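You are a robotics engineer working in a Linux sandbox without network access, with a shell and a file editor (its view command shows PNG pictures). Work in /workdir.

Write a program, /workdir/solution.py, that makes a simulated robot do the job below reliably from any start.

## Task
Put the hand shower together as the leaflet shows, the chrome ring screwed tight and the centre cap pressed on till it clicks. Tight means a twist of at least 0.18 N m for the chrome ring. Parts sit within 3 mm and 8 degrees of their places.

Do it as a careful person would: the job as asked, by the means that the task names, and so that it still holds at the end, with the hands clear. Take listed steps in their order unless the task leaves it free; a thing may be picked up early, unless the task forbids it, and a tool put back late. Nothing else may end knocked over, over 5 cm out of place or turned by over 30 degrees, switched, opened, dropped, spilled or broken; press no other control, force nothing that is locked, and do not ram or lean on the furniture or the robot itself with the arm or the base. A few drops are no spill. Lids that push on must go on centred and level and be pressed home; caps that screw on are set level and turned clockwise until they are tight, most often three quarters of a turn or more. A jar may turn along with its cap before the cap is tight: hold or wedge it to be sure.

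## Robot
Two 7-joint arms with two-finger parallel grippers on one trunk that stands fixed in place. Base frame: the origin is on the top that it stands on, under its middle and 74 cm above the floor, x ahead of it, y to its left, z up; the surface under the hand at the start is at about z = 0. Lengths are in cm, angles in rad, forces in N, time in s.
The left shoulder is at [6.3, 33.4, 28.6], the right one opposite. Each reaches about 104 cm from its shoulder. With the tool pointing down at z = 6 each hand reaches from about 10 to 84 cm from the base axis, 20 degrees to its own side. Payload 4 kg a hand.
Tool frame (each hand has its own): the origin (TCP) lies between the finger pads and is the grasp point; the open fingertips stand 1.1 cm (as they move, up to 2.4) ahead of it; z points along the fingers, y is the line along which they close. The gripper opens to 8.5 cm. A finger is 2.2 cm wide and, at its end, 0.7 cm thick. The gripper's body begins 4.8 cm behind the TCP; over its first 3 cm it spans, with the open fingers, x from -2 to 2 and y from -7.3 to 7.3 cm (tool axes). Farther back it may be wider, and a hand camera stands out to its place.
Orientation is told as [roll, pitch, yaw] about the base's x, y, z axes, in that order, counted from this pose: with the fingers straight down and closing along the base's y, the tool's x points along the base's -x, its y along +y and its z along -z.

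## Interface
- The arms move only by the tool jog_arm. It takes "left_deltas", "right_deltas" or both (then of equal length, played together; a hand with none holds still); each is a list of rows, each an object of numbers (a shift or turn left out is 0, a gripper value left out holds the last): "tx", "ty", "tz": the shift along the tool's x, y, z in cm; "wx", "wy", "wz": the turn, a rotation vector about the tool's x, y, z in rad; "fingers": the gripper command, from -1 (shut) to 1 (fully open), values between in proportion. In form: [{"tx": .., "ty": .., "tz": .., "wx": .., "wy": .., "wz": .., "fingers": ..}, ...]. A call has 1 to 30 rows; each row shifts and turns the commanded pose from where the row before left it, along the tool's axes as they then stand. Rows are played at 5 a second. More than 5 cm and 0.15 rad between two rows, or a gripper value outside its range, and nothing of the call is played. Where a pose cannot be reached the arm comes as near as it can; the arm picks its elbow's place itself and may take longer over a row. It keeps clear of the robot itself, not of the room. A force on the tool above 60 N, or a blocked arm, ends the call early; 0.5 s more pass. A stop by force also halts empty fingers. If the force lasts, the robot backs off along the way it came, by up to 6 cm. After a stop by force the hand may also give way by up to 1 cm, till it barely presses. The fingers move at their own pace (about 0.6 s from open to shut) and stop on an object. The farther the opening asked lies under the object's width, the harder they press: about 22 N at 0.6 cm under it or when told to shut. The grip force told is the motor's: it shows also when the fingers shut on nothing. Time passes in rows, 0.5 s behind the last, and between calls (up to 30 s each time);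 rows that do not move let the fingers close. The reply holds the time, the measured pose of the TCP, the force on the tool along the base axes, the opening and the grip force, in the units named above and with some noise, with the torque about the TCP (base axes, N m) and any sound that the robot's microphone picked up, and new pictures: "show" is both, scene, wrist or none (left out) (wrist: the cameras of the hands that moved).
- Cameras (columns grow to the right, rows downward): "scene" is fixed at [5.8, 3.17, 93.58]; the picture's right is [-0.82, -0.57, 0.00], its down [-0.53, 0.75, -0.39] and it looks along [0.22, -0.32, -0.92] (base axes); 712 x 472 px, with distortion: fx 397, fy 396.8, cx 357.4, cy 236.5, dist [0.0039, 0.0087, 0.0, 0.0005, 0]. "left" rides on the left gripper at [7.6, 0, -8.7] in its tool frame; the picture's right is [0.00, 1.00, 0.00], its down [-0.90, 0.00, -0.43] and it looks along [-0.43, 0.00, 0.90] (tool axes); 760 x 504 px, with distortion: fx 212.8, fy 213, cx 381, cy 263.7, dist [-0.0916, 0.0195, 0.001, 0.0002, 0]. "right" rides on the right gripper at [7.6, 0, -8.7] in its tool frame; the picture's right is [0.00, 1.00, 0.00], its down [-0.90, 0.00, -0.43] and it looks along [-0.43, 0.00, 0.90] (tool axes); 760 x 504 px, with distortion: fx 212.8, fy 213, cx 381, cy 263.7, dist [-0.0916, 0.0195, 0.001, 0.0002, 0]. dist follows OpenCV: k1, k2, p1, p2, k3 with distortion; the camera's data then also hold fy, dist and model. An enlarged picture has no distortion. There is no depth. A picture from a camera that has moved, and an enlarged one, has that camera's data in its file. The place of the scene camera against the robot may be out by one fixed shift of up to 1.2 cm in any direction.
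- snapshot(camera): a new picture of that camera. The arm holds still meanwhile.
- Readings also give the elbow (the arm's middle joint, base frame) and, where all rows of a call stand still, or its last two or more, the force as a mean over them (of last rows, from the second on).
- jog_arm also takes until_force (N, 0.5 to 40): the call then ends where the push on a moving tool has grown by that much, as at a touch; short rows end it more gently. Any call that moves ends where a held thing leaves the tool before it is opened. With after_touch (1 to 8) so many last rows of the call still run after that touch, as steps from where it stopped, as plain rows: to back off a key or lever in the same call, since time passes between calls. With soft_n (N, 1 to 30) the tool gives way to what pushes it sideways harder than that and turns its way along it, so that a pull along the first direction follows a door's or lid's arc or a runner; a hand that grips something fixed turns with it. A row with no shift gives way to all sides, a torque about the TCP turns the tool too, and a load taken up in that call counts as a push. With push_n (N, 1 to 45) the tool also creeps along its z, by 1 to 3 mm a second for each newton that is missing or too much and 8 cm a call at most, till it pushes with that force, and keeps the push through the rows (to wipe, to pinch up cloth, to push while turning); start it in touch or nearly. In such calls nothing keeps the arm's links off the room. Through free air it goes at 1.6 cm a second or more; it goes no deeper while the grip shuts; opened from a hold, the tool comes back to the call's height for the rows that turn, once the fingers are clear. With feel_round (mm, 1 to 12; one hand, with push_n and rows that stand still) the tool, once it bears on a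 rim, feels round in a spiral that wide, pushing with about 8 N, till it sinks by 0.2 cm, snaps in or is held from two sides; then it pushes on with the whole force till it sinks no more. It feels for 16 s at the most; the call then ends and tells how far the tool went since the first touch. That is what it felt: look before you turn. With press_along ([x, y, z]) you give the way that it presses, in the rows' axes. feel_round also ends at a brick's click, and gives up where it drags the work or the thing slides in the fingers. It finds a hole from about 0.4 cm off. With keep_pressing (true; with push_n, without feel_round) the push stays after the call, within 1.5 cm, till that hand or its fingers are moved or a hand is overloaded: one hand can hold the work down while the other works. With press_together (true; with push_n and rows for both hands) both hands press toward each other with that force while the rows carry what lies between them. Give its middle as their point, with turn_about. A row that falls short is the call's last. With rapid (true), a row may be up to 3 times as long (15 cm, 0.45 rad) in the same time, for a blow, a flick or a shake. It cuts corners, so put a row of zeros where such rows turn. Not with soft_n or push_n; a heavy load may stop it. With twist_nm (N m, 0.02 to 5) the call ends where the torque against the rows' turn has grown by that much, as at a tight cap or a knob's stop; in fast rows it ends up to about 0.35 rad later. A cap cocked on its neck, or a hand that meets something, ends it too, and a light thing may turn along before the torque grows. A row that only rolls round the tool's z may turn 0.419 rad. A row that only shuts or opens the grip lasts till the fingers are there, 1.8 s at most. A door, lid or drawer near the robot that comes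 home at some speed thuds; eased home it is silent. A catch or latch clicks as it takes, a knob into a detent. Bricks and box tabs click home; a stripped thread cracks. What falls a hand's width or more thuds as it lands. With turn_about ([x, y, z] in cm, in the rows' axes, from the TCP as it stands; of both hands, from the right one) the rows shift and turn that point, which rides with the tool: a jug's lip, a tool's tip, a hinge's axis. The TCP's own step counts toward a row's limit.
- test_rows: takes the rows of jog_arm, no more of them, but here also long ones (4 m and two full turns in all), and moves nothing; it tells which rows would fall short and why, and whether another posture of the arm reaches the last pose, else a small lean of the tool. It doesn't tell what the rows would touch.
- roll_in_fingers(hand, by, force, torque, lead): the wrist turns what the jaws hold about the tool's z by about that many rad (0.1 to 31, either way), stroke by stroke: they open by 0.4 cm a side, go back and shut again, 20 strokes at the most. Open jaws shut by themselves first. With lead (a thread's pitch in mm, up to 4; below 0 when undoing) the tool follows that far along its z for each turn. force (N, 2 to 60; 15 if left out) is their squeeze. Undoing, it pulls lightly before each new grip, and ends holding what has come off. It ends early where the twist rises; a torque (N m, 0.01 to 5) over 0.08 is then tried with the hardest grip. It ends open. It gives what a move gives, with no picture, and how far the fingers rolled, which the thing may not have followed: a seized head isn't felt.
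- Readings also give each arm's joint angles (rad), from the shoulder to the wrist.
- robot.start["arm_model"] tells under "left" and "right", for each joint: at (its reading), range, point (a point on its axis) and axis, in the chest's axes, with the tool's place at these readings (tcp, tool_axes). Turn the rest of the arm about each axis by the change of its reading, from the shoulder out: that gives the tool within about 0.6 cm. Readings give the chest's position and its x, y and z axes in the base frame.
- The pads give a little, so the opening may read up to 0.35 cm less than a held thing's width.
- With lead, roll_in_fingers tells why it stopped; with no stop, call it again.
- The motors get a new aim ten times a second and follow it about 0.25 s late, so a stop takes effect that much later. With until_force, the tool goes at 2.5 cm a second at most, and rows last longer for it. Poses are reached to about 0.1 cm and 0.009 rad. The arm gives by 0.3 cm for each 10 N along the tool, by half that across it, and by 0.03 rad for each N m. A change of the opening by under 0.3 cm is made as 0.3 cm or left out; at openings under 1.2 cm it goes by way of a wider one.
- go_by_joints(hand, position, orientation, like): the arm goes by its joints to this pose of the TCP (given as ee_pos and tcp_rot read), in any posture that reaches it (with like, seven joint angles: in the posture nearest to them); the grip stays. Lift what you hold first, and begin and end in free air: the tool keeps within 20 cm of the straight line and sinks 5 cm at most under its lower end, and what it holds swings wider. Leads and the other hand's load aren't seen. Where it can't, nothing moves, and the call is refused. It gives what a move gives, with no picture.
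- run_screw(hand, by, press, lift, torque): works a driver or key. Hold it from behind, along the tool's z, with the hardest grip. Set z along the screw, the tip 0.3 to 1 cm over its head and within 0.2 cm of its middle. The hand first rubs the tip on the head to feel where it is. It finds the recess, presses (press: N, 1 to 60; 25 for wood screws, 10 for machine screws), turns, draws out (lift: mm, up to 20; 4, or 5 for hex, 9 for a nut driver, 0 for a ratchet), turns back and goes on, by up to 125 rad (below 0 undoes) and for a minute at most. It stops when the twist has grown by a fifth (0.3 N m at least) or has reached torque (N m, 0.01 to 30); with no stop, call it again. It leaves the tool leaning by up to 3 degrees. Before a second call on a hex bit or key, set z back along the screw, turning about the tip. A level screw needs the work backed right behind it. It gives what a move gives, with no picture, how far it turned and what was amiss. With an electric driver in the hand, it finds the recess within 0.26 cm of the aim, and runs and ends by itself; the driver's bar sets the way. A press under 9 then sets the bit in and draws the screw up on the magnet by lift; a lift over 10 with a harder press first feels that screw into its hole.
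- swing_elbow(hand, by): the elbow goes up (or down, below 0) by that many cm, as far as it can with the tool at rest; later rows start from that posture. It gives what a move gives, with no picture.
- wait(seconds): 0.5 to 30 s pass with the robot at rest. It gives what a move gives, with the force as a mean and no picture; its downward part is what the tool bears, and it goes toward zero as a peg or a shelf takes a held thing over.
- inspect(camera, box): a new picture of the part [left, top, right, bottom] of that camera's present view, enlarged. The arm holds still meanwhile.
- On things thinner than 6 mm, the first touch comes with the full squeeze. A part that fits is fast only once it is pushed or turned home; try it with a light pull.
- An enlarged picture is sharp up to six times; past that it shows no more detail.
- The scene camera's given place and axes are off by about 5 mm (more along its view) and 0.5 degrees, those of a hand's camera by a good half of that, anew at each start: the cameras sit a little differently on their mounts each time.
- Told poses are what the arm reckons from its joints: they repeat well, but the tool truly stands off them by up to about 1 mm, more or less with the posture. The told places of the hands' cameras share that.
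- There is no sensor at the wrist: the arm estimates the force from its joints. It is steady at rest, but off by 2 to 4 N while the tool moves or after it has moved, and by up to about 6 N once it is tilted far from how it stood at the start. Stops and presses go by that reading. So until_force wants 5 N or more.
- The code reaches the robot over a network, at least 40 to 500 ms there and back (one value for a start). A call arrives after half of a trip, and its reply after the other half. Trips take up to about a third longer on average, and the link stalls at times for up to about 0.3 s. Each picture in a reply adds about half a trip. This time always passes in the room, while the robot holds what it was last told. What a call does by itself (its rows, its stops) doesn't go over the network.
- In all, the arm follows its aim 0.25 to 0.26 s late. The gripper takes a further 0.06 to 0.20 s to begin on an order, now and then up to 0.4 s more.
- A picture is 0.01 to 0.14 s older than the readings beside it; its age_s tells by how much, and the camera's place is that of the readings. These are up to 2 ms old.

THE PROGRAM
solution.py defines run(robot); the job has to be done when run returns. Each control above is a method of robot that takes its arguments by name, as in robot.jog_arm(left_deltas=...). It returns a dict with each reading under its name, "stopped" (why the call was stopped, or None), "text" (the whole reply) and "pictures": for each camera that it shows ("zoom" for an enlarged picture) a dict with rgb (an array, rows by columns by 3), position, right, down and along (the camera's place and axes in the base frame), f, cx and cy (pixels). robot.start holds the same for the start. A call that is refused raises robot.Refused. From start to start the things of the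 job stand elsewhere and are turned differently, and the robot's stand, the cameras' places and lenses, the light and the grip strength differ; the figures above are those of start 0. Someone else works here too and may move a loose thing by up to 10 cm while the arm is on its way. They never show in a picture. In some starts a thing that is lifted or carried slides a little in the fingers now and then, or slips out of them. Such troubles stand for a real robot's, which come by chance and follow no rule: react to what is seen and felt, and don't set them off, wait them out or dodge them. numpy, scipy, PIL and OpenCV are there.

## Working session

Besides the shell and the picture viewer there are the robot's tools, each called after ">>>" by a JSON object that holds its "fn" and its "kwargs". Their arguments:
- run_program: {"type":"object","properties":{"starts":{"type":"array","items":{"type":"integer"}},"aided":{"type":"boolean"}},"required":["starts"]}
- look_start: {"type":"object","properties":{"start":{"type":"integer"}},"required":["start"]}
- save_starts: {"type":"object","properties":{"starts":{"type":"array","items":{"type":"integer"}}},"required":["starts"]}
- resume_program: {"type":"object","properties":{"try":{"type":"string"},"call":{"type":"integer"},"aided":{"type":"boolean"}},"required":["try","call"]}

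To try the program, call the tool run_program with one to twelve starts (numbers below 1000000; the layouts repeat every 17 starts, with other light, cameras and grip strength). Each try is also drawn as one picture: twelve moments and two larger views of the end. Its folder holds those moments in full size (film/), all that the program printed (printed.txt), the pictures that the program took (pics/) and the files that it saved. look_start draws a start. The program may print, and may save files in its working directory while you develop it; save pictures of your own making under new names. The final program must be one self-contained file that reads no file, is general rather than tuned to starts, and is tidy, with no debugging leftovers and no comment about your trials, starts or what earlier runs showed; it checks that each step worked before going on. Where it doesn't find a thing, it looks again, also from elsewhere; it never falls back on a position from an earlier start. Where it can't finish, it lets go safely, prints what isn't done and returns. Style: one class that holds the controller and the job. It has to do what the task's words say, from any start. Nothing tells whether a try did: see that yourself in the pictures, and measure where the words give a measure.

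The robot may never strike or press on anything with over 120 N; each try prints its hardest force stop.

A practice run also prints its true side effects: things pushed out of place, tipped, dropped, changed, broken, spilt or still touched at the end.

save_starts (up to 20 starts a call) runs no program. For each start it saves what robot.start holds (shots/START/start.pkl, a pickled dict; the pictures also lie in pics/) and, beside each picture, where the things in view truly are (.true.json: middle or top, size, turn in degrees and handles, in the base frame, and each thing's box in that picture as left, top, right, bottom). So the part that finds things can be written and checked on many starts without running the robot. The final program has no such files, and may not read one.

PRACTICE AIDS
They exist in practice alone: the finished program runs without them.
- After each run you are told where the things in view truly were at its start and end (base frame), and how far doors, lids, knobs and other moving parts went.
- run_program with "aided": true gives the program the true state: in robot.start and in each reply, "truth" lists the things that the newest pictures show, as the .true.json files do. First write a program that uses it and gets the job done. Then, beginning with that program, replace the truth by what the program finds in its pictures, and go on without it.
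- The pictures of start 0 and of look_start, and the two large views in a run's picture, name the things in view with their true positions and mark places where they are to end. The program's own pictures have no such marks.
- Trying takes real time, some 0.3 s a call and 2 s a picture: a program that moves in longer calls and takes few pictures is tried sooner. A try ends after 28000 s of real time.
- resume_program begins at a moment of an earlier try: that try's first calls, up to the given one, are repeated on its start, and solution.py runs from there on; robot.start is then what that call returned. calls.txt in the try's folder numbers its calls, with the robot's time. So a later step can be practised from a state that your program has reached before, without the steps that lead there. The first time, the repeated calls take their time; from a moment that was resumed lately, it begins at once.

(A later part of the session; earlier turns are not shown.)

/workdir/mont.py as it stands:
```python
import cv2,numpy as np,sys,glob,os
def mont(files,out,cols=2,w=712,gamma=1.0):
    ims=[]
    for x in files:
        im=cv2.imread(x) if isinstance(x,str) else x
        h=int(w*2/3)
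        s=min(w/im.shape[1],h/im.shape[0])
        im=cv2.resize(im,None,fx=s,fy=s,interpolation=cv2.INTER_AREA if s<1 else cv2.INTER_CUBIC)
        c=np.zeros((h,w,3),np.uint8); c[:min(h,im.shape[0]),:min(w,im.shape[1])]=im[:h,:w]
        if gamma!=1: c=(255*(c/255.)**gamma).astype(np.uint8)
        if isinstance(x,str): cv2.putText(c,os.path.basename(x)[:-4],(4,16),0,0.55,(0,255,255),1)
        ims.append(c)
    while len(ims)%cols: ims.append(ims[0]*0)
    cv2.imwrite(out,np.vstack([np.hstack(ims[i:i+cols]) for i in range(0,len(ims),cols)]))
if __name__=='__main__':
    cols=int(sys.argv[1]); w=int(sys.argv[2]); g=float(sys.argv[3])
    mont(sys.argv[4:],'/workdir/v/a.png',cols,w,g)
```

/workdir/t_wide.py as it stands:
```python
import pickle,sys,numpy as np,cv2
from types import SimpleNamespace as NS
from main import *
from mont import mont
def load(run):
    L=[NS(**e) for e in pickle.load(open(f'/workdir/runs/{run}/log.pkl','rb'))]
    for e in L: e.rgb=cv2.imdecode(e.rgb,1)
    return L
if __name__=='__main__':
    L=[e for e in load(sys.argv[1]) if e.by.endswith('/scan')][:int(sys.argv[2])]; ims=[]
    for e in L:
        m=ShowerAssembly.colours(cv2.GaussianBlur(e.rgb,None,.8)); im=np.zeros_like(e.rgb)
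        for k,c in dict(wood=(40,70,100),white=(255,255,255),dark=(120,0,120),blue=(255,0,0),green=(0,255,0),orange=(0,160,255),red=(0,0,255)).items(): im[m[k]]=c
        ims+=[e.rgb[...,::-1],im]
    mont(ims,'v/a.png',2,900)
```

>>> {"fn": "run_program", "kwargs": {"starts": [4], "aided": true}}

```text
start 4: the program ran to its end; ended at 135 s after 100 calls; force stops 0; side effects: none; picture: runs/031_start4/film.png
truly, at the start (base frame, cm): shower handle middle [19.7, -12.6, 3.4], turned 85.0 degrees; seal ring middle [36.0, 6.0, 1.3], turned -90.0 degrees; inlet strainer middle [25.9, -22.3, 0.8], turned 88.0 degrees; diverter disc middle [23.6, 17.0, 0.5], turned -7.0 degrees; pulse wheel middle [35.4, 14.4, 0.5], turned 147.0 degrees; spray chamber middle [17.8, -52.5, 0.7], turned 71.0 degrees; nozzle plate middle [36.0, -2.0, 1.4], turned -90.0 degrees; chrome ring middle [31.5, -54.7, 1.8], turned -126.0 degrees; centre cap middle [29.1, -36.8, 0.6], turned 161.0 degrees; leaflet middle [56.1, -25.6, 13.3], turned -97.0 degrees
truly, at the end (base frame, cm): shower handle middle [19.7, -12.6, 3.4], turned 85.0 degrees; seal ring middle [35.6, 6.0, 1.3], turned -91.0 degrees; inlet strainer middle [25.9, -22.3, 0.8], turned 88.0 degrees; diverter disc middle [23.6, 17.0, 0.5], turned -7.0 degrees; pulse wheel middle [35.4, 14.4, 0.5], turned 147.0 degrees; spray chamber middle [17.8, -52.5, 0.7], turned 71.0 degrees; nozzle plate middle [36.0, -2.0, 1.4], turned -90.0 degrees; chrome ring middle [31.5, -54.7, 1.8], turned -126.0 degrees; centre cap middle [29.1, -36.8, 0.6], turned 161.0 degrees; leaflet middle [56.1, -25.6, 13.3], turned -97.0 degrees
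```

```bash
cd /workdir; grep -v "scan\|found\|overlook" runs/031_start4/dbg.txt | cut -c1-420; python - <<'EOF'
from t_wide import *
L=load('031_start4')
mont([e.rgb[...,::-1] for e in L[-8:]],'v/a.png',4,500)
EOF
```

```text
[0 t0] room 4.6255193 (array([ 46. , -24.6,   0. ]), np.float64(-0.13999999999999835)) [73.  0.]
[0 t0] find ['diverter disc', 'spray chamber', 'nozzle plate', 'handle', 'chrome ring', 'seal ring', 'pulse wheel', 'inlet strainer', 'centre cap']
[36 t20] fix left [ 0.43  0.37 -0.22  1.78  0.09  1.    1.82] like [0.59 0.36 0.   1.79 0.   0.99 1.91] got [ 0.56  0.36 -0.03  1.79  0.01  1.    1.9 ] dt 1.4 [ 0.    0.03 -0.02] time: 20.5
left_ee_pos: [40.0, 10.03, 19.98]
left_tcp_rot: [0.0, 0.002, 0.639]
left_ft_force: [-2.1, 0.1, 1.0]
left_wrist_torque: [0.06, -0.33, -0.06]
left_width: 8.53
left_finger_force: 0.1
left_joint angles: [0.565, 0.358, -0.033, 1.789, 0.012, 0.997, 1.899]
left_elbow: [18.69, 25.6, 68.01]
right_
[39 t31] fix left [ 1.22  0.45  0.9   1.81 -0.4   1.07 -1.68] like [ 0.59  0.36  0.    1.79  0.    0.99 -2.09] got [ 0.61  0.36  0.02  1.79 -0.    1.   -2.09] dt 3.1 [ 0.04  0.09 -0.02] time: 31.2
left_ee_pos: [40.04, 10.09, 19.98]
left_tcp_rot: [-0.002, 0.005, -1.642]
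left_ft_force: [-1.0, 0.8, -1.3]
left_wrist_torque: [-0.04, -0.18, -0.04]
left_width: 8.53
left_finger_force: 0.1
left_joint angles: [0.607, 0.358, 0.019, 1.787, -0.003, 1.0, -2.086]
left_elbow: [18.38, 24.99, 68.01]
[41 t40] fix left [ 0.31  0.63 -0.79  2.05  0.67  0.74  0.48] like [0.86 0.48 0.   2.07 0.   0.59 1.14] got [ 0.84  0.48 -0.03  2.07  0.03  0.6   1.11] dt 2.8 [-0.01  0.08 -0.1 ] time: 40.2
left_ee_pos: [29.99, 5.08, 8.9]
left_tcp_rot: [0.005, -0.005, 1.134]
left_ft_force: [-0.3, 0.3, 0.3]
left_wrist_torque: [-0.03, -0.11, -0.05]
left_width: 8.53
left_finger_force: 0.1
left_joint angles: [0.836, 0.482, -0.031, 2.068, 0.031, 0.6, 1.115]
left_elbow: [19.41, 18.89, 65.89]
right
[45 t63] fix left [-1.72 -0.35 -1.36  1.74 -0.34  1.49 -1.59] like [ 0.1  -0.02  0.    1.77  0.    1.39 -2.1 ] got [-0.1  -0.01 -0.2   1.76  0.    1.39 -2.1 ] dt 5.4 [ 0.09 -0.15 -0.06] time: 63.3
left_ee_pos: [36.09, 29.85, 33.94]
left_tcp_rot: [-0.002, 0.006, -1.143]
left_ft_force: [-0.7, 0.8, 0.0]
left_wrist_torque: [-0.24, -0.11, -0.07]
left_width: 8.53
left_finger_force: 0.0
left_joint angles: [-0.098, -0.007, -0.197, 1.763, 0.002, 1.389, -2.098]
left_elbow: [5.49, 33.49, 70.7
[47 t69] fix left [ 0.7   0.57 -0.45  1.72  0.76  1.36 -2.46] like [ 1.    0.52  0.    1.74  0.    1.22 -2.  ] got [ 1.27  0.54  0.41  1.74  0.39  1.14 -2.1 ] dt 3.1 [-0.05  0.02 -0.02] time: 69.0
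left_ee_pos: [39.86, 9.94, 19.68]
left_tcp_rot: [-0.01, 0.606, -2.14]
left_ft_force: [0.9, -0.1, -1.0]
left_wrist_torque: [0.24, 0.02, 0.25]
left_width: 8.53
left_finger_force: 0.1
left_joint angles: [1.274, 0.539, 0.414, 1.744, 0.394, 1.143, -2.105]
left_elbow: [13.01, 12.3, 64.49]
right
[68 t100] calibrated left [0.37 0.18 0.47] [ 0.64 -0.41 -7.19] n 9 max res 0.043
[71 t107]    sight seal ring [0.98, 0.75, 0.98] [36.02  6.04  1.3   0.  ] moved 0.37 err [0.02 0.04 0.   0.  ] tilt 0
[73 t112]    lower to 2.77 got 2.79 [-0.6, -0.2, 0.4] 
[79 t117] fingers 6.0 6.04 0.0
[82 t118] (array([36.  ,  6.  ,  1.3 , -1.57]), {'name': 'seal ring', 'centre': [36.0, 6.0, 1.3], 'size': [5.7, 5.7, 0.4], 'yaw': -90.0, 'tilt': 0, 'foot_top_z': [1.1, 1.5], 'at': 82})
[84 t120] fingers 5.6 5.64 0.6
[87 t122] (array([36.  ,  6.1 ,  3.3 , -1.57]), {'name': 'seal ring', 'centre': [36.0, 6.1, 3.3], 'size': [5.7, 5.7, 0.4], 'yaw': -90.0, 'tilt': 0, 'foot_top_z': [3.1, 3.5], 'at': 87})
[89 t124] fingers 5.25 5.28 1.4
[92 t126] (array([35.9 ,  6.1 ,  1.3 , -1.57]), {'name': 'seal ring', 'centre': [35.9, 6.1, 1.3], 'size': [5.7, 5.7, 0.4], 'yaw': -90.0, 'tilt': 0, 'foot_top_z': [1.1, 1.5], 'at': 92})
   [94] STOPPED stopped in row 1 (left hand): the held thing left the tool; the commanded pose is now the measured one
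[94 t129] fingers 4.9 4.92 0.1
[97 t130] (array([35.6 ,  6.  ,  1.3 , -1.57]), {'name': 'seal ring', 'centre': [35.6, 6.0, 1.3], 'size': [5.7, 5.7, 0.4], 'yaw': -90.0, 'tilt': 0, 'foot_top_z': [1.1, 1.5], 'at': 97})
[100 t135] end; pictures 48
```

View /workdir/v/a.png

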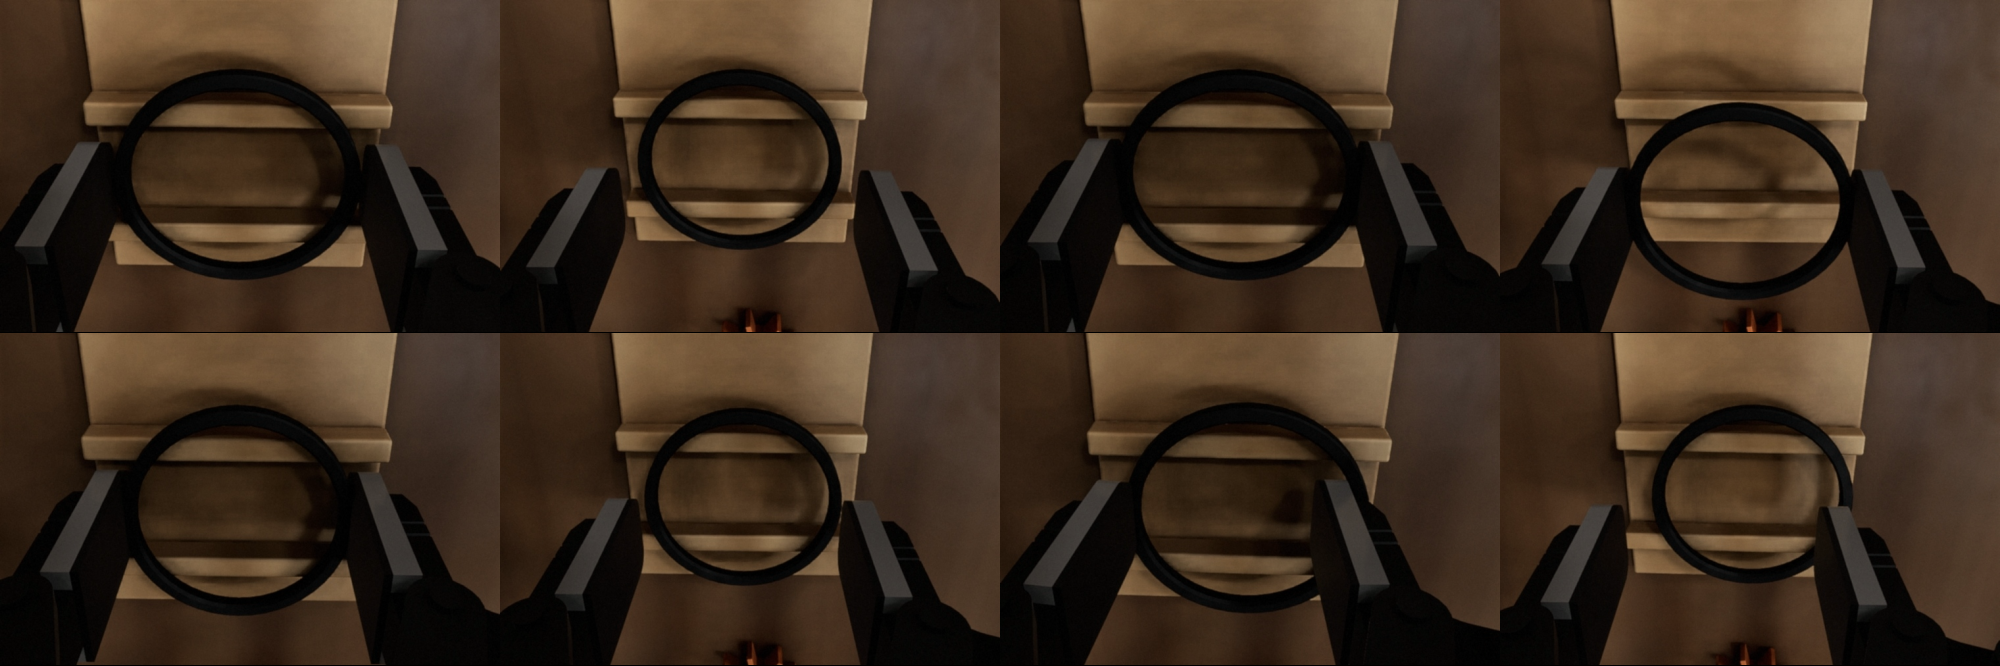

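```bash
cd /workdir && wc -l main.py && sed -n 1,400p main.py
```

```text
1092 main.py
"""Puts a hand shower together with two arms.

Lengths are in cm and angles in rad, in the base frame.
A hand's pose is [x, y, z, heading, lean]: heading points from the TCP to the hand's camera as
seen from above, and lean tips the fingers from straight down toward that heading.
A part's place is [x, y, z, turn]: the middle of its top face, and the direction of its marks.
The handle's place is that of its neck, with the turn pointing to the side hole, away from the shaft.
A grip is [x, y, z, heading, lean]: the part's place in the tool's frame, the heading counted from
the part's turn, and the lean at which the part hangs level.
"""
from types import SimpleNamespace

import cv2
import numpy as np
from scipy.optimize import least_squares
from scipy.spatial.transform import Rotation

HANDLE, SEAL, STRAINER, DISC, WHEEL = 'handle', 'seal ring', 'inlet strainer', 'diverter disc', 'pulse wheel'
CHAMBER, PLATE, RING, CAP = 'spray chamber', 'nozzle plate', 'chrome ring', 'centre cap'
STEPS = (SEAL, STRAINER, DISC, WHEEL, CHAMBER, PLATE, RING, CAP)
SEARCH_ORDER = (DISC, CHAMBER, PLATE, HANDLE, RING, SEAL, WHEEL, STRAINER, CAP)


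def describe(name, radius, height, colour, rims, marks=(), width=None, bite=0.1, entry=6.7, seat=0.0, bulge=0.0):
    """A part. Its top shows `colour`, and round edges at `rims` (radius, depth under the top), which
    spread by `bulge` when seen at a slant. `marks` are circles of spots (distance, count, size).
    The fingers take it `width` apart and reach down to `bite` over its bottom. Going on, its
    bottom meets the head at the height `entry`, and it is let go of at `seat`."""
    period = 2 * np.pi / np.gcd.reduce([count for _, count, _ in marks] or [24])
    return SimpleNamespace(name=name, radius=radius, height=height, colour=colour, rims=rims, bulge=bulge,
                           marks=marks, period=period, width=width or 2 * radius, bite=bite, entry=entry, seat=seat)


def on_top(part, height):
    """How the head looks with that part uppermost; its middle may be hidden."""
    return describe(HANDLE, part.radius, height, part.colour, [rim for rim in part.rims if rim[0] > 2])


POST_TOP, HOLE_OFFSET, RACK_TOP, SEAL_TOP, SEAL_DROP, THREAD_SINK = 6.7, 1.35, 1.1, 2.4, 1.1, 0.45
NOZZLES = ((1.15, 10, 0.1), (1.75, 16, 0.1))
HOLE = describe('side hole', 0.55, 0.0, None, [(0.55, 0)])
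PARTS = {part.name: part for part in (
    describe(HANDLE, 2.5, 3.0, 'white', [(2.5, 0)], width=2.4, bite=0.4),
    describe(SEAL, 2.88, 0.2, None, [(2.89, 0), (2.54, 0)], width=0.52, bite=0.0, entry=3.0, seat=2.0, bulge=0.12),
    describe(STRAINER, 0.5, 1.65, 'red', [(0.363, 0), (0.5, 0.1)], bite=0.85, entry=3.0, seat=2.32),
    describe(DISC, 2.385, 1.0, 'blue', [(2.385, 0), (0.33, 0)], ((HOLE_OFFSET, 1, 0.7),), seat=3.0),
    describe(WHEEL, 1.5, 0.9, None, [(0.62, 0), (0.385, 0)], ((1.2, 8, 0.08),), width=2.85, seat=4.0),
    describe(CHAMBER, 2.385, 1.3, 'green', [(2.385, 0), (0.4, 0)], NOZZLES, seat=4.0),
    describe(PLATE, 2.39, 0.45, 'white', [(2.39, 0), (0.4, 0)], NOZZLES, width=4.7, bite=0.03, seat=5.3),
    describe(RING, 2.88, 3.7, None, [(2.15, 0), (2.06, 0.09), (2.86, 0)], bite=1.5, entry=5.8, seat=2.85),
    describe(CAP, 0.79, 1.2, 'dark', [(0.68, 0), (0.79, 0.11), (0.79, 1.2)], bite=0.4, seat=6.0))}
LEAFLET_HALF_WIDTH, LEAFLET_HEIGHT, LEAFLET_DEPTH, LEAFLET_SLOPE = 21.0, 26.5, 19.3, np.radians(60)
SURVEY_SPOTS = ((46, 0), (20, 0), (75, 0), (28, -44), (28, 40), (58, -34), (58, 34))

OTHER = {'left': 'right', 'right': 'left'}
SIDE = {'left': 1, 'right': -1}
UPPER_ARM, FOREARM, WRIST_TO_TCP, OPEN = 42.1, 31.4, 30.9, 8.5
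ELBOW = -4  # its index among the balls that cover an arm
CLEAR_VIEW = (150, 0, 602, 300)  # the part of a hand camera's picture that the fingers leave free
HOVER, FINGER_PLAY, TIGHT_NM, ATTEMPTS = 7.0, 1.6, 0.45, 4


def unit(angle):
    return np.stack([np.cos(angle), np.sin(angle), np.zeros(np.shape(angle))], -1)


def wrap(angle, period=2 * np.pi):
    return (angle + period / 2) % period - period / 2


def bearing(vector):
    return np.arctan2(vector[..., 1], vector[..., 0])


def length(vector):
    return np.linalg.norm(vector, axis=-1)


def grid(*axes):
    return np.stack(np.meshgrid(*axes, indexing='ij'), -1).reshape(-1, len(axes)).astype(float)


def raised(poses, by):
    return poses + np.array([0, 0, by, 0, 0])


def tool_axes(poses):
    """The tool's x, y and z as columns."""
    ahead, up = unit(poses[..., 3]), np.array([0, 0, 1.0])
    cos, sin = np.cos(poses[..., 4:5]), np.sin(poses[..., 4:5])
    return np.stack([ahead * cos + up * sin, np.cross(ahead, up), ahead * sin - up * cos], -1)


def holding(places, grips):
    """The poses of a hand that has a part at these places in these grips."""
    poses = grips + places[..., 3:] * np.array([0, 0, 0, 1, 0])
    poses[..., :3] = places[..., :3] - (tool_axes(poses) @ grips[..., :3, None])[..., 0]
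    return poses


def fingertip(opening):
    """How far the fingertips stand ahead of the TCP."""
    return np.sqrt(5.715 ** 2 - (opening / 2 - 0.49) ** 2) - 3.23


def risk(clearance):
    return 10 * np.exp(-1.5 * np.maximum(clearance, -2)) + 200 * np.maximum(-2 - clearance, 0)


class ShowerAssembly:
    def __init__(self, robot):
        self.robot = robot
        self.state = dict(robot.start)
        self.random = np.random.default_rng(0)
        self.shoulder, self.aim, self.commanded, self.mount = {}, {}, {}, {}
        self.camera_error = {}
        self.held = dict.fromkeys(SIDE)
        self.active = 'left'
        self.place = {}
        self.top = PARTS[HANDLE]
        self.done = []
        self.leaflet = self.wall = None
        self.rack = []
        for hand, side in SIDE.items():
            joints = robot.start['arm_model'][hand]['point']
            self.shoulder[hand] = np.array([*joints[0][:2], joints[1][2]]) + robot.start['chest position']
            position, axes = self.commanded[hand] = self.measured(hand)
            heading = bearing(position - self.shoulder[hand]) - side * self.state[hand + '_joint angles'][6]
            self.aim[hand] = np.array([*position, heading + wrap(bearing(axes[:, 0]) - heading), 0])
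            camera = self.view(robot.start['pictures'][hand])
            self.mount[hand] = (camera.position - position) @ axes, axes.T @ camera.axes

    # ------------------------------------------------------------------ moving

    def measured(self, hand):
        axes = Rotation.from_euler('xyz', self.state[hand + '_tcp_rot']).as_matrix() * [-1, 1, -1]
        return np.array(self.state[hand + '_ee_pos'], float), axes

    def jog(self, hand, rows, **options):
        reply = self.robot.jog_arm(**{hand + '_deltas': rows}, **options)
        self.state.update(reply)
        self.active = hand
        return reply

    def set_fingers(self, hand, opening):
        self.jog(hand, [{'fingers': float(np.clip(2 * opening / OPEN - 1, -1, 1))}])
        return self.state[hand + '_width']

    def resync(self, hand, turned=False):
        """Takes up the measured pose after a call that left the planned one."""
        position, axes = self.measured(hand)
        self.commanded[hand] = position, axes if turned else self.commanded[hand][1]
        heading = self.aim[hand][3] + turned * wrap(bearing(axes[:, 0]) - self.aim[hand][3])
        self.aim[hand] = np.array([*position, heading, self.aim[hand][4]])

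    @staticmethod
    def between(corners, step=4.0, turn=0.13):
        """Poses along straight lines through the corners, with a pause at each corner."""
        poses = []
        for a, b in zip(corners, corners[1:]):
            count = int(np.ceil(max(length((b - a)[:3]) / step, length((b - a)[3:]) / turn)))
            if count:
                poses += [*np.linspace(a, b, count + 1)[1:], b]
        return np.array(poses or corners[-1:])

    def follow(self, hand, poses, **options):
        """Plays the poses as rows. Returns why the robot stopped early, if it did."""
        for first in range(0, len(poses), 30):
            rows = []
            for pose in poses[first:first + 30]:
                position, axes = self.commanded[hand]
                self.aim[hand], self.commanded[hand] = pose, (pose[:3], tool_axes(pose))
                row = [*(pose[:3] - position) @ axes, *Rotation.from_matrix(axes.T @ tool_axes(pose)).as_rotvec()]
                rows.append(dict(zip(('tx', 'ty', 'tz', 'wx', 'wy', 'wz'), map(float, row))))
            stopped = self.jog(hand, rows, **options)['stopped']
            if stopped:
                self.resync(hand, turned='until_force' not in options)
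            self.check_load(hand)
            if stopped:
                return stopped
        return None

    def glide(self, hand, poses):
        """Goes through free air and checks that the hand has arrived."""
        stopped = self.follow(hand, poses)
        position, axes = self.measured(hand)
        miss = length(position - poses[-1, :3])
        twist = Rotation.from_matrix(axes.T @ tool_axes(poses[-1])).magnitude()
        if not stopped and (miss > 0.2 or twist > 0.014):
            self.resync(hand, turned=twist > 0.014)
        if stopped or miss > 1.0 or twist > 0.1:
            raise RuntimeError(f'the {hand} hand did not get where it was sent ({stopped or "it fell short"})')

    def move(self, hand, *corners):
        self.glide(hand, self.between([self.aim[hand], *corners]))

    def settle(self, hand, pose, within=0.045):
        """Goes to the pose and takes out what the arm's slack leaves over."""
        for _ in range(5):
            self.move(hand, pose)
            miss = pose[:3] - self.measured(hand)[0]
            if length(miss[:2]) < within and abs(miss[2]) < 1.5 * within:
                return
            self.commanded[hand] = pose[:3] - 0.8 * miss, self.commanded[hand][1]

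    def lower(self, hand, to, step=0.15):
        """Goes straight down to that height or to a touch. Returns the height reached."""
        goal = raised(self.aim[hand], to - self.aim[hand][2])
        self.follow(hand, self.between([self.aim[hand], goal], step), until_force=6)
        return self.measured(hand)[0][2]

    def press(self, hand, rows, **options):
        """Plays rows that push on something, then takes the push off."""
        reply = self.jog(hand, rows, **options)
        self.resync(hand, turned=any('wz' in row for row in rows))
        self.check_load(hand)
        return reply

    def back_off(self, hand):
        """Rises from a push, whatever the arm has given under it."""
        self.follow(hand, self.between([self.aim[hand], raised(self.aim[hand], 3)]))
        self.resync(hand)
        self.lift(hand, HOVER - 3)

    def lift(self, hand, by):
        self.move(hand, raised(self.aim[hand], by))

    # ---------------------------------------------------------------- planning

    def unwound(self, hand, poses):
        """The same poses with headings inside the wrist's range."""
        poses = np.array(poses, float)
        middle = bearing(poses[..., :3] - self.shoulder[hand])
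        poses[..., 3] = middle + wrap(poses[..., 3] - middle)
        return poses

    def body(self, hand, poses, opening=None):
        """Balls (centres, radii) that cover the hand, its load and the arm with its elbow up,
        and how far the joints are from their ends, as a length."""
        opening = self.state[hand + '_width'] if opening is None else opening
        half, tip = opening / 2, fingertip(opening)
        finger = [(0.55, half + 0.35, tip - 0.5, 0.55), (-0.55, half + 0.35, tip - 0.5, 0.55),
                  (0, half + 0.6, tip - 2, 1.2), (0, half + 1.3, tip - 4, 1.6), (0, half / 2 + 3.1, -5, 2.1),
                  (0, 4.6, -7.5, 2.2)]
        balls = [(x, side * y, z, r) for x, y, z, r in finger for side in (1, -1)]
        balls += self.held[hand].balls if self.held[hand] else []
        balls += [(0, 0, -8.5, 3.9), (8, 0, -10, 3), (0, 0, -13, 4.6), (5, 0, -19, 4.5), (0, 0, -19, 4.8),
                  (0, 0, -25, 5), (0, 0, -WRIST_TO_TCP, 5.5)]
        balls, axes = np.array(balls), tool_axes(poses)
        centres = poses[:, None, :3] + balls[:, :3] @ axes.transpose(0, 2, 1)

        shoulder, wrist, along = self.shoulder[hand], centres[:, -1], axes[..., 2]
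        span = length(wrist - shoulder)
        out = (wrist - shoulder) / span[:, None]
        across = unit(bearing(out) + np.pi / 2)
        bend = np.arccos(np.clip((UPPER_ARM ** 2 + span ** 2 - FOREARM ** 2) / (2 * UPPER_ARM * span), -1, 1))[:, None]
        elbow = shoulder + UPPER_ARM * (out * np.cos(bend) + np.cross(out, across) * np.sin(bend))
        forearm = (wrist - elbow) / length(wrist - elbow)[:, None]
        hinge = np.cross(forearm, along)
        roll = poses[:, 3] - bearing(out)
        roll += wrap(np.arctan2((axes[..., 0] * hinge).sum(1), -(axes[..., 1] * hinge).sum(1)) - roll)
        slack = np.min([2 * (72.9 - span), span - 24.8, 12 * (2.9 - abs(roll)), 15 * ((hinge * across).sum(1) - 0.2),
                        15 * (2.0 - np.arccos(np.clip((forearm * along).sum(1), -1, 1)))], 0)

        links = [wrist + (elbow - wrist) * part for part in (0.25, 0.5, 0.75, 1)]
        links += [elbow + (shoulder - elbow) * part for part in (0.2, 0.4, 0.6)]
        radii = np.append(balls[:, 3], (5, 5, 5.5, 7, 6, 5.5, 5.5))
        return np.concatenate([centres, np.stack(links, 1)], 1), radii, slack

    def outline(self, name, place=None):
        """Upright cylinders (x, y, radius, top) that cover a part."""
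        x, y, z, turn = self.place[name] if place is None else place
        if name != HANDLE:
            return [(x, y, PARTS[name].radius + 0.2, z + 0.2)]
        shaft = [(x - far * np.cos(turn), y - far * np.sin(turn), 1.8, 3.3) for far in np.arange(4, 19, 2)]
        return [(x, y, 3.1, self.top.height + 0.3), (x, y, 0.8, POST_TOP + 0.6), *shaft]

    def obstacles(self, skip=()):
        fixed = [(0, 0, 4.8, 10), (-4, 0, 3, 30), (-9, 0, 4, 100)]
        fixed += [(*shoulder[:2], 5, shoulder[2] + 4) for shoulder in self.shoulder.values()]
        fixed += [] if {SEAL, PLATE} & set(skip) else [(x, y, 4.2, RACK_TOP - 0.3) for x, y in self.rack]
        return np.array(fixed + [c for name in self.place if name not in skip for c in self.outline(name)])

    def room_distance(self, points):
        """How far points are from the leaflet and from the wall."""
        foot, away = self.leaflet
        behind = (points - foot) @ unit(away)
        beside = abs((points - foot) @ unit(away + np.pi / 2)) - LEAFLET_HALF_WIDTH
        over = np.max([points[..., 2] * np.cos(LEAFLET_SLOPE) - behind * np.sin(LEAFLET_SLOPE),
                       points[..., 2] - LEAFLET_HEIGHT, behind - LEAFLET_DEPTH], 0)
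        leaflet = np.where((beside > 0) & (over > 0), np.hypot(beside, over), np.maximum(beside, over))
        return np.minimum(leaflet, self.wall[0] - points @ unit(self.wall[1]))

    def clearance(self, hand, poses, opening=None, skip=(), other=None):
        """The least room that the arm has at each pose. `other` is a body of the other arm."""
        centres, radii, slack = self.body(hand, poses, opening)
        cylinders = self.obstacles(skip)
        beside = length(centres[..., None, :2] - cylinders[:, :2]) - cylinders[:, 2]
        over = centres[..., None, 2] - cylinders[:, 3]
        things = np.hypot(np.maximum(beside, 0), np.maximum(over, 0)) + np.minimum(np.maximum(beside, over), 0)
        gaps = np.minimum(things.min(2), self.room_distance(centres) - 1.0)
        gaps = np.where(radii > 2.95, np.minimum(gaps, centres[..., 2] + 0.5), gaps)
        least = np.minimum(slack, (gaps - radii).min(1))
        return least if other is None else np.minimum(least, self.apart((centres, radii), other).min(1))

    @staticmethod
    def apart(one, other):
        """The room between two arms, for each pose of the one and each pose of the other."""
        gaps = [(length(one[0][:, :, None] - centres) - one[1][:, None] - other[1]).min((1, 2)) for centres in other[0]]
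        return np.array(gaps).T - 1.0

    def route(self, hand, goal, other=None):
        """The corners of the safest of a few ways to the goal."""
        start, shoulder = self.aim[hand], self.shoulder[hand]
        middle = unit((bearing(start[:3] - shoulder) + bearing(goal[:3] - shoulder)) / 2)
        ways = [[goal]]
        for height in {start[2], goal[2], 13, 20, 33}:
            up, over = raised(start, height - start[2]), raised(goal, height - goal[2])
            if height >= min(start[2], goal[2]):
                vias = [np.array([*(shoulder + far * middle)[:2], *(up + over)[2:] / 2]) for far in (33, 45, 58)]
                ways += [[up, over, goal]] + [[up, via, over, goal] for via in vias]
        costs = []
        for way in ways:
            poses = self.between([start, *way], 2.5, 0.2)
            room = self.clearance(hand, poses, other=other)
            costs.append((risk(room - 1).sum() + 0.3 * len(poses), min(room.min() - min(room[0], room[-1], 0), 0)))
        best = min(range(len(ways)), key=lambda index: costs[index][0])
        return ways[best], costs[best][1] > -1.0

    def travel(self, hand, goal, then=()):
        """Takes the hand to the goal. An idle other arm steps out of that way and off the poses `then`."""
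        other = OTHER[hand]
        if not self.held[other]:
            poses = self.between([self.aim[hand], *self.route(hand, goal)[0], *then], 7, 0.6)
            needed = self.body(hand, poses)
            if self.apart(needed, self.body(other, self.aim[other][None])).min() < 2:
                self.park(other, needed)
        self.cross(hand, goal)

    def cross(self, hand, goal):
        way, free = self.route(hand, goal, self.body(OTHER[hand], self.aim[OTHER[hand]][None]))
        if not free:
            raise RuntimeError(f'no free way for the {hand} hand')
        poses = self.between([self.aim[hand], *way])
        while len(poses):
            count = self.mind_elbow(hand, poses)
            self.glide(hand, poses[:count])
            poses = poses[count:]

    def mind_elbow(self, hand, poses):
        """The elbow drifts aside as the hand turns. Raises it again if it has drifted toward the wall,
        and returns how many of the poses can be played before it needs another look."""
        planned = self.room_distance(self.body(hand, np.vstack([self.aim[hand], poses]))[0][:, ELBOW])
        drift = planned[0] - self.room_distance(np.array(self.state[hand + '_elbow'], float))
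        if drift > 1 and planned[:6].min() - drift < 18:
            self.state.update(self.robot.swing_elbow(hand=hand, by=30))
            drift = planned[0] - self.room_distance(np.array(self.state[hand + '_elbow'], float))
        safe = planned[1:] - drift - 1.0 * np.arange(len(poses)) > 11
        return max(np.append(safe, False).argmin(), 2)

    def park(self, hand, keep_off):
        choices = grid(np.arange(-0.6, 1.7, 0.25), (30, 40), (22, 34), (-1.5, 0, 1.5))
        azimuth = SIDE[hand] * choices[:, 0]
        spots = self.shoulder[hand] + choices[:, 1:2] * unit(azimuth)
        poses = np.column_stack([spots[:, :2], choices[:, 2], azimuth + choices[:, 3], 0 * azimuth])
        cost = risk((self.clearance(hand, poses, other=keep_off) - 2) / 2) + 2 * abs(choices[:, 0] - 0.2)
        cost += 0.05 * (choices[:, 1] - choices[:, 2]) + 0.2 * abs(poses[:, 3] - self.aim[hand][3])
        self.cross(hand, poses[cost.argmin()])

    # ------------------------------------------------------------------ seeing

    @staticmethod
    def view(picture):
        return SimpleNamespace(rgb=picture['rgb'], position=np.array(picture['position'], float),
                               axes=np.column_stack([picture['right'], picture['down'], picture['along']]),
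                               focal=np.array([picture['f'], picture.get('fy', picture['f'])]),
                               middle=np.array([picture['cx'], picture['cy']]), dist=picture.get('dist', [0] * 5))

    @staticmethod
    def corrected(view, error):
        return SimpleNamespace(**{**vars(view), 'position': view.position + view.axes @ error[:3],
                                  'axes': view.axes @ Rotation.from_rotvec(error[3:6]).as_matrix()})

    @staticmethod
    def project(view, points):
        """Pixels of points; far outside the picture for those the camera faces away from."""
        rays = (points - view.position) @ view.axes
        flat = rays[..., :2] / np.maximum(rays[..., 2:], 1e-3)
        square = (flat ** 2).sum(-1, keepdims=True)
        bent = flat * (1 + view.dist[0] * square + view.dist[1] * square ** 2)
        return np.where(square < 9, view.middle + view.focal * bent, -1e4)

    @staticmethod
    def unproject(view, pixels, height):
        """The points at that height behind pixels of an enlarged picture."""
        rays = np.append((pixels - view.middle) / view.focal, np.ones_like(pixels[..., :1]), -1) @ view.axes.T
        return view.position + rays * ((height - view.position[2]) / rays[..., 2])[..., None]

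    def sample(self, view, image, points, border=cv2.BORDER_REPLICATE):
        pixels = self.project(view, points).astype(np.float32)
```

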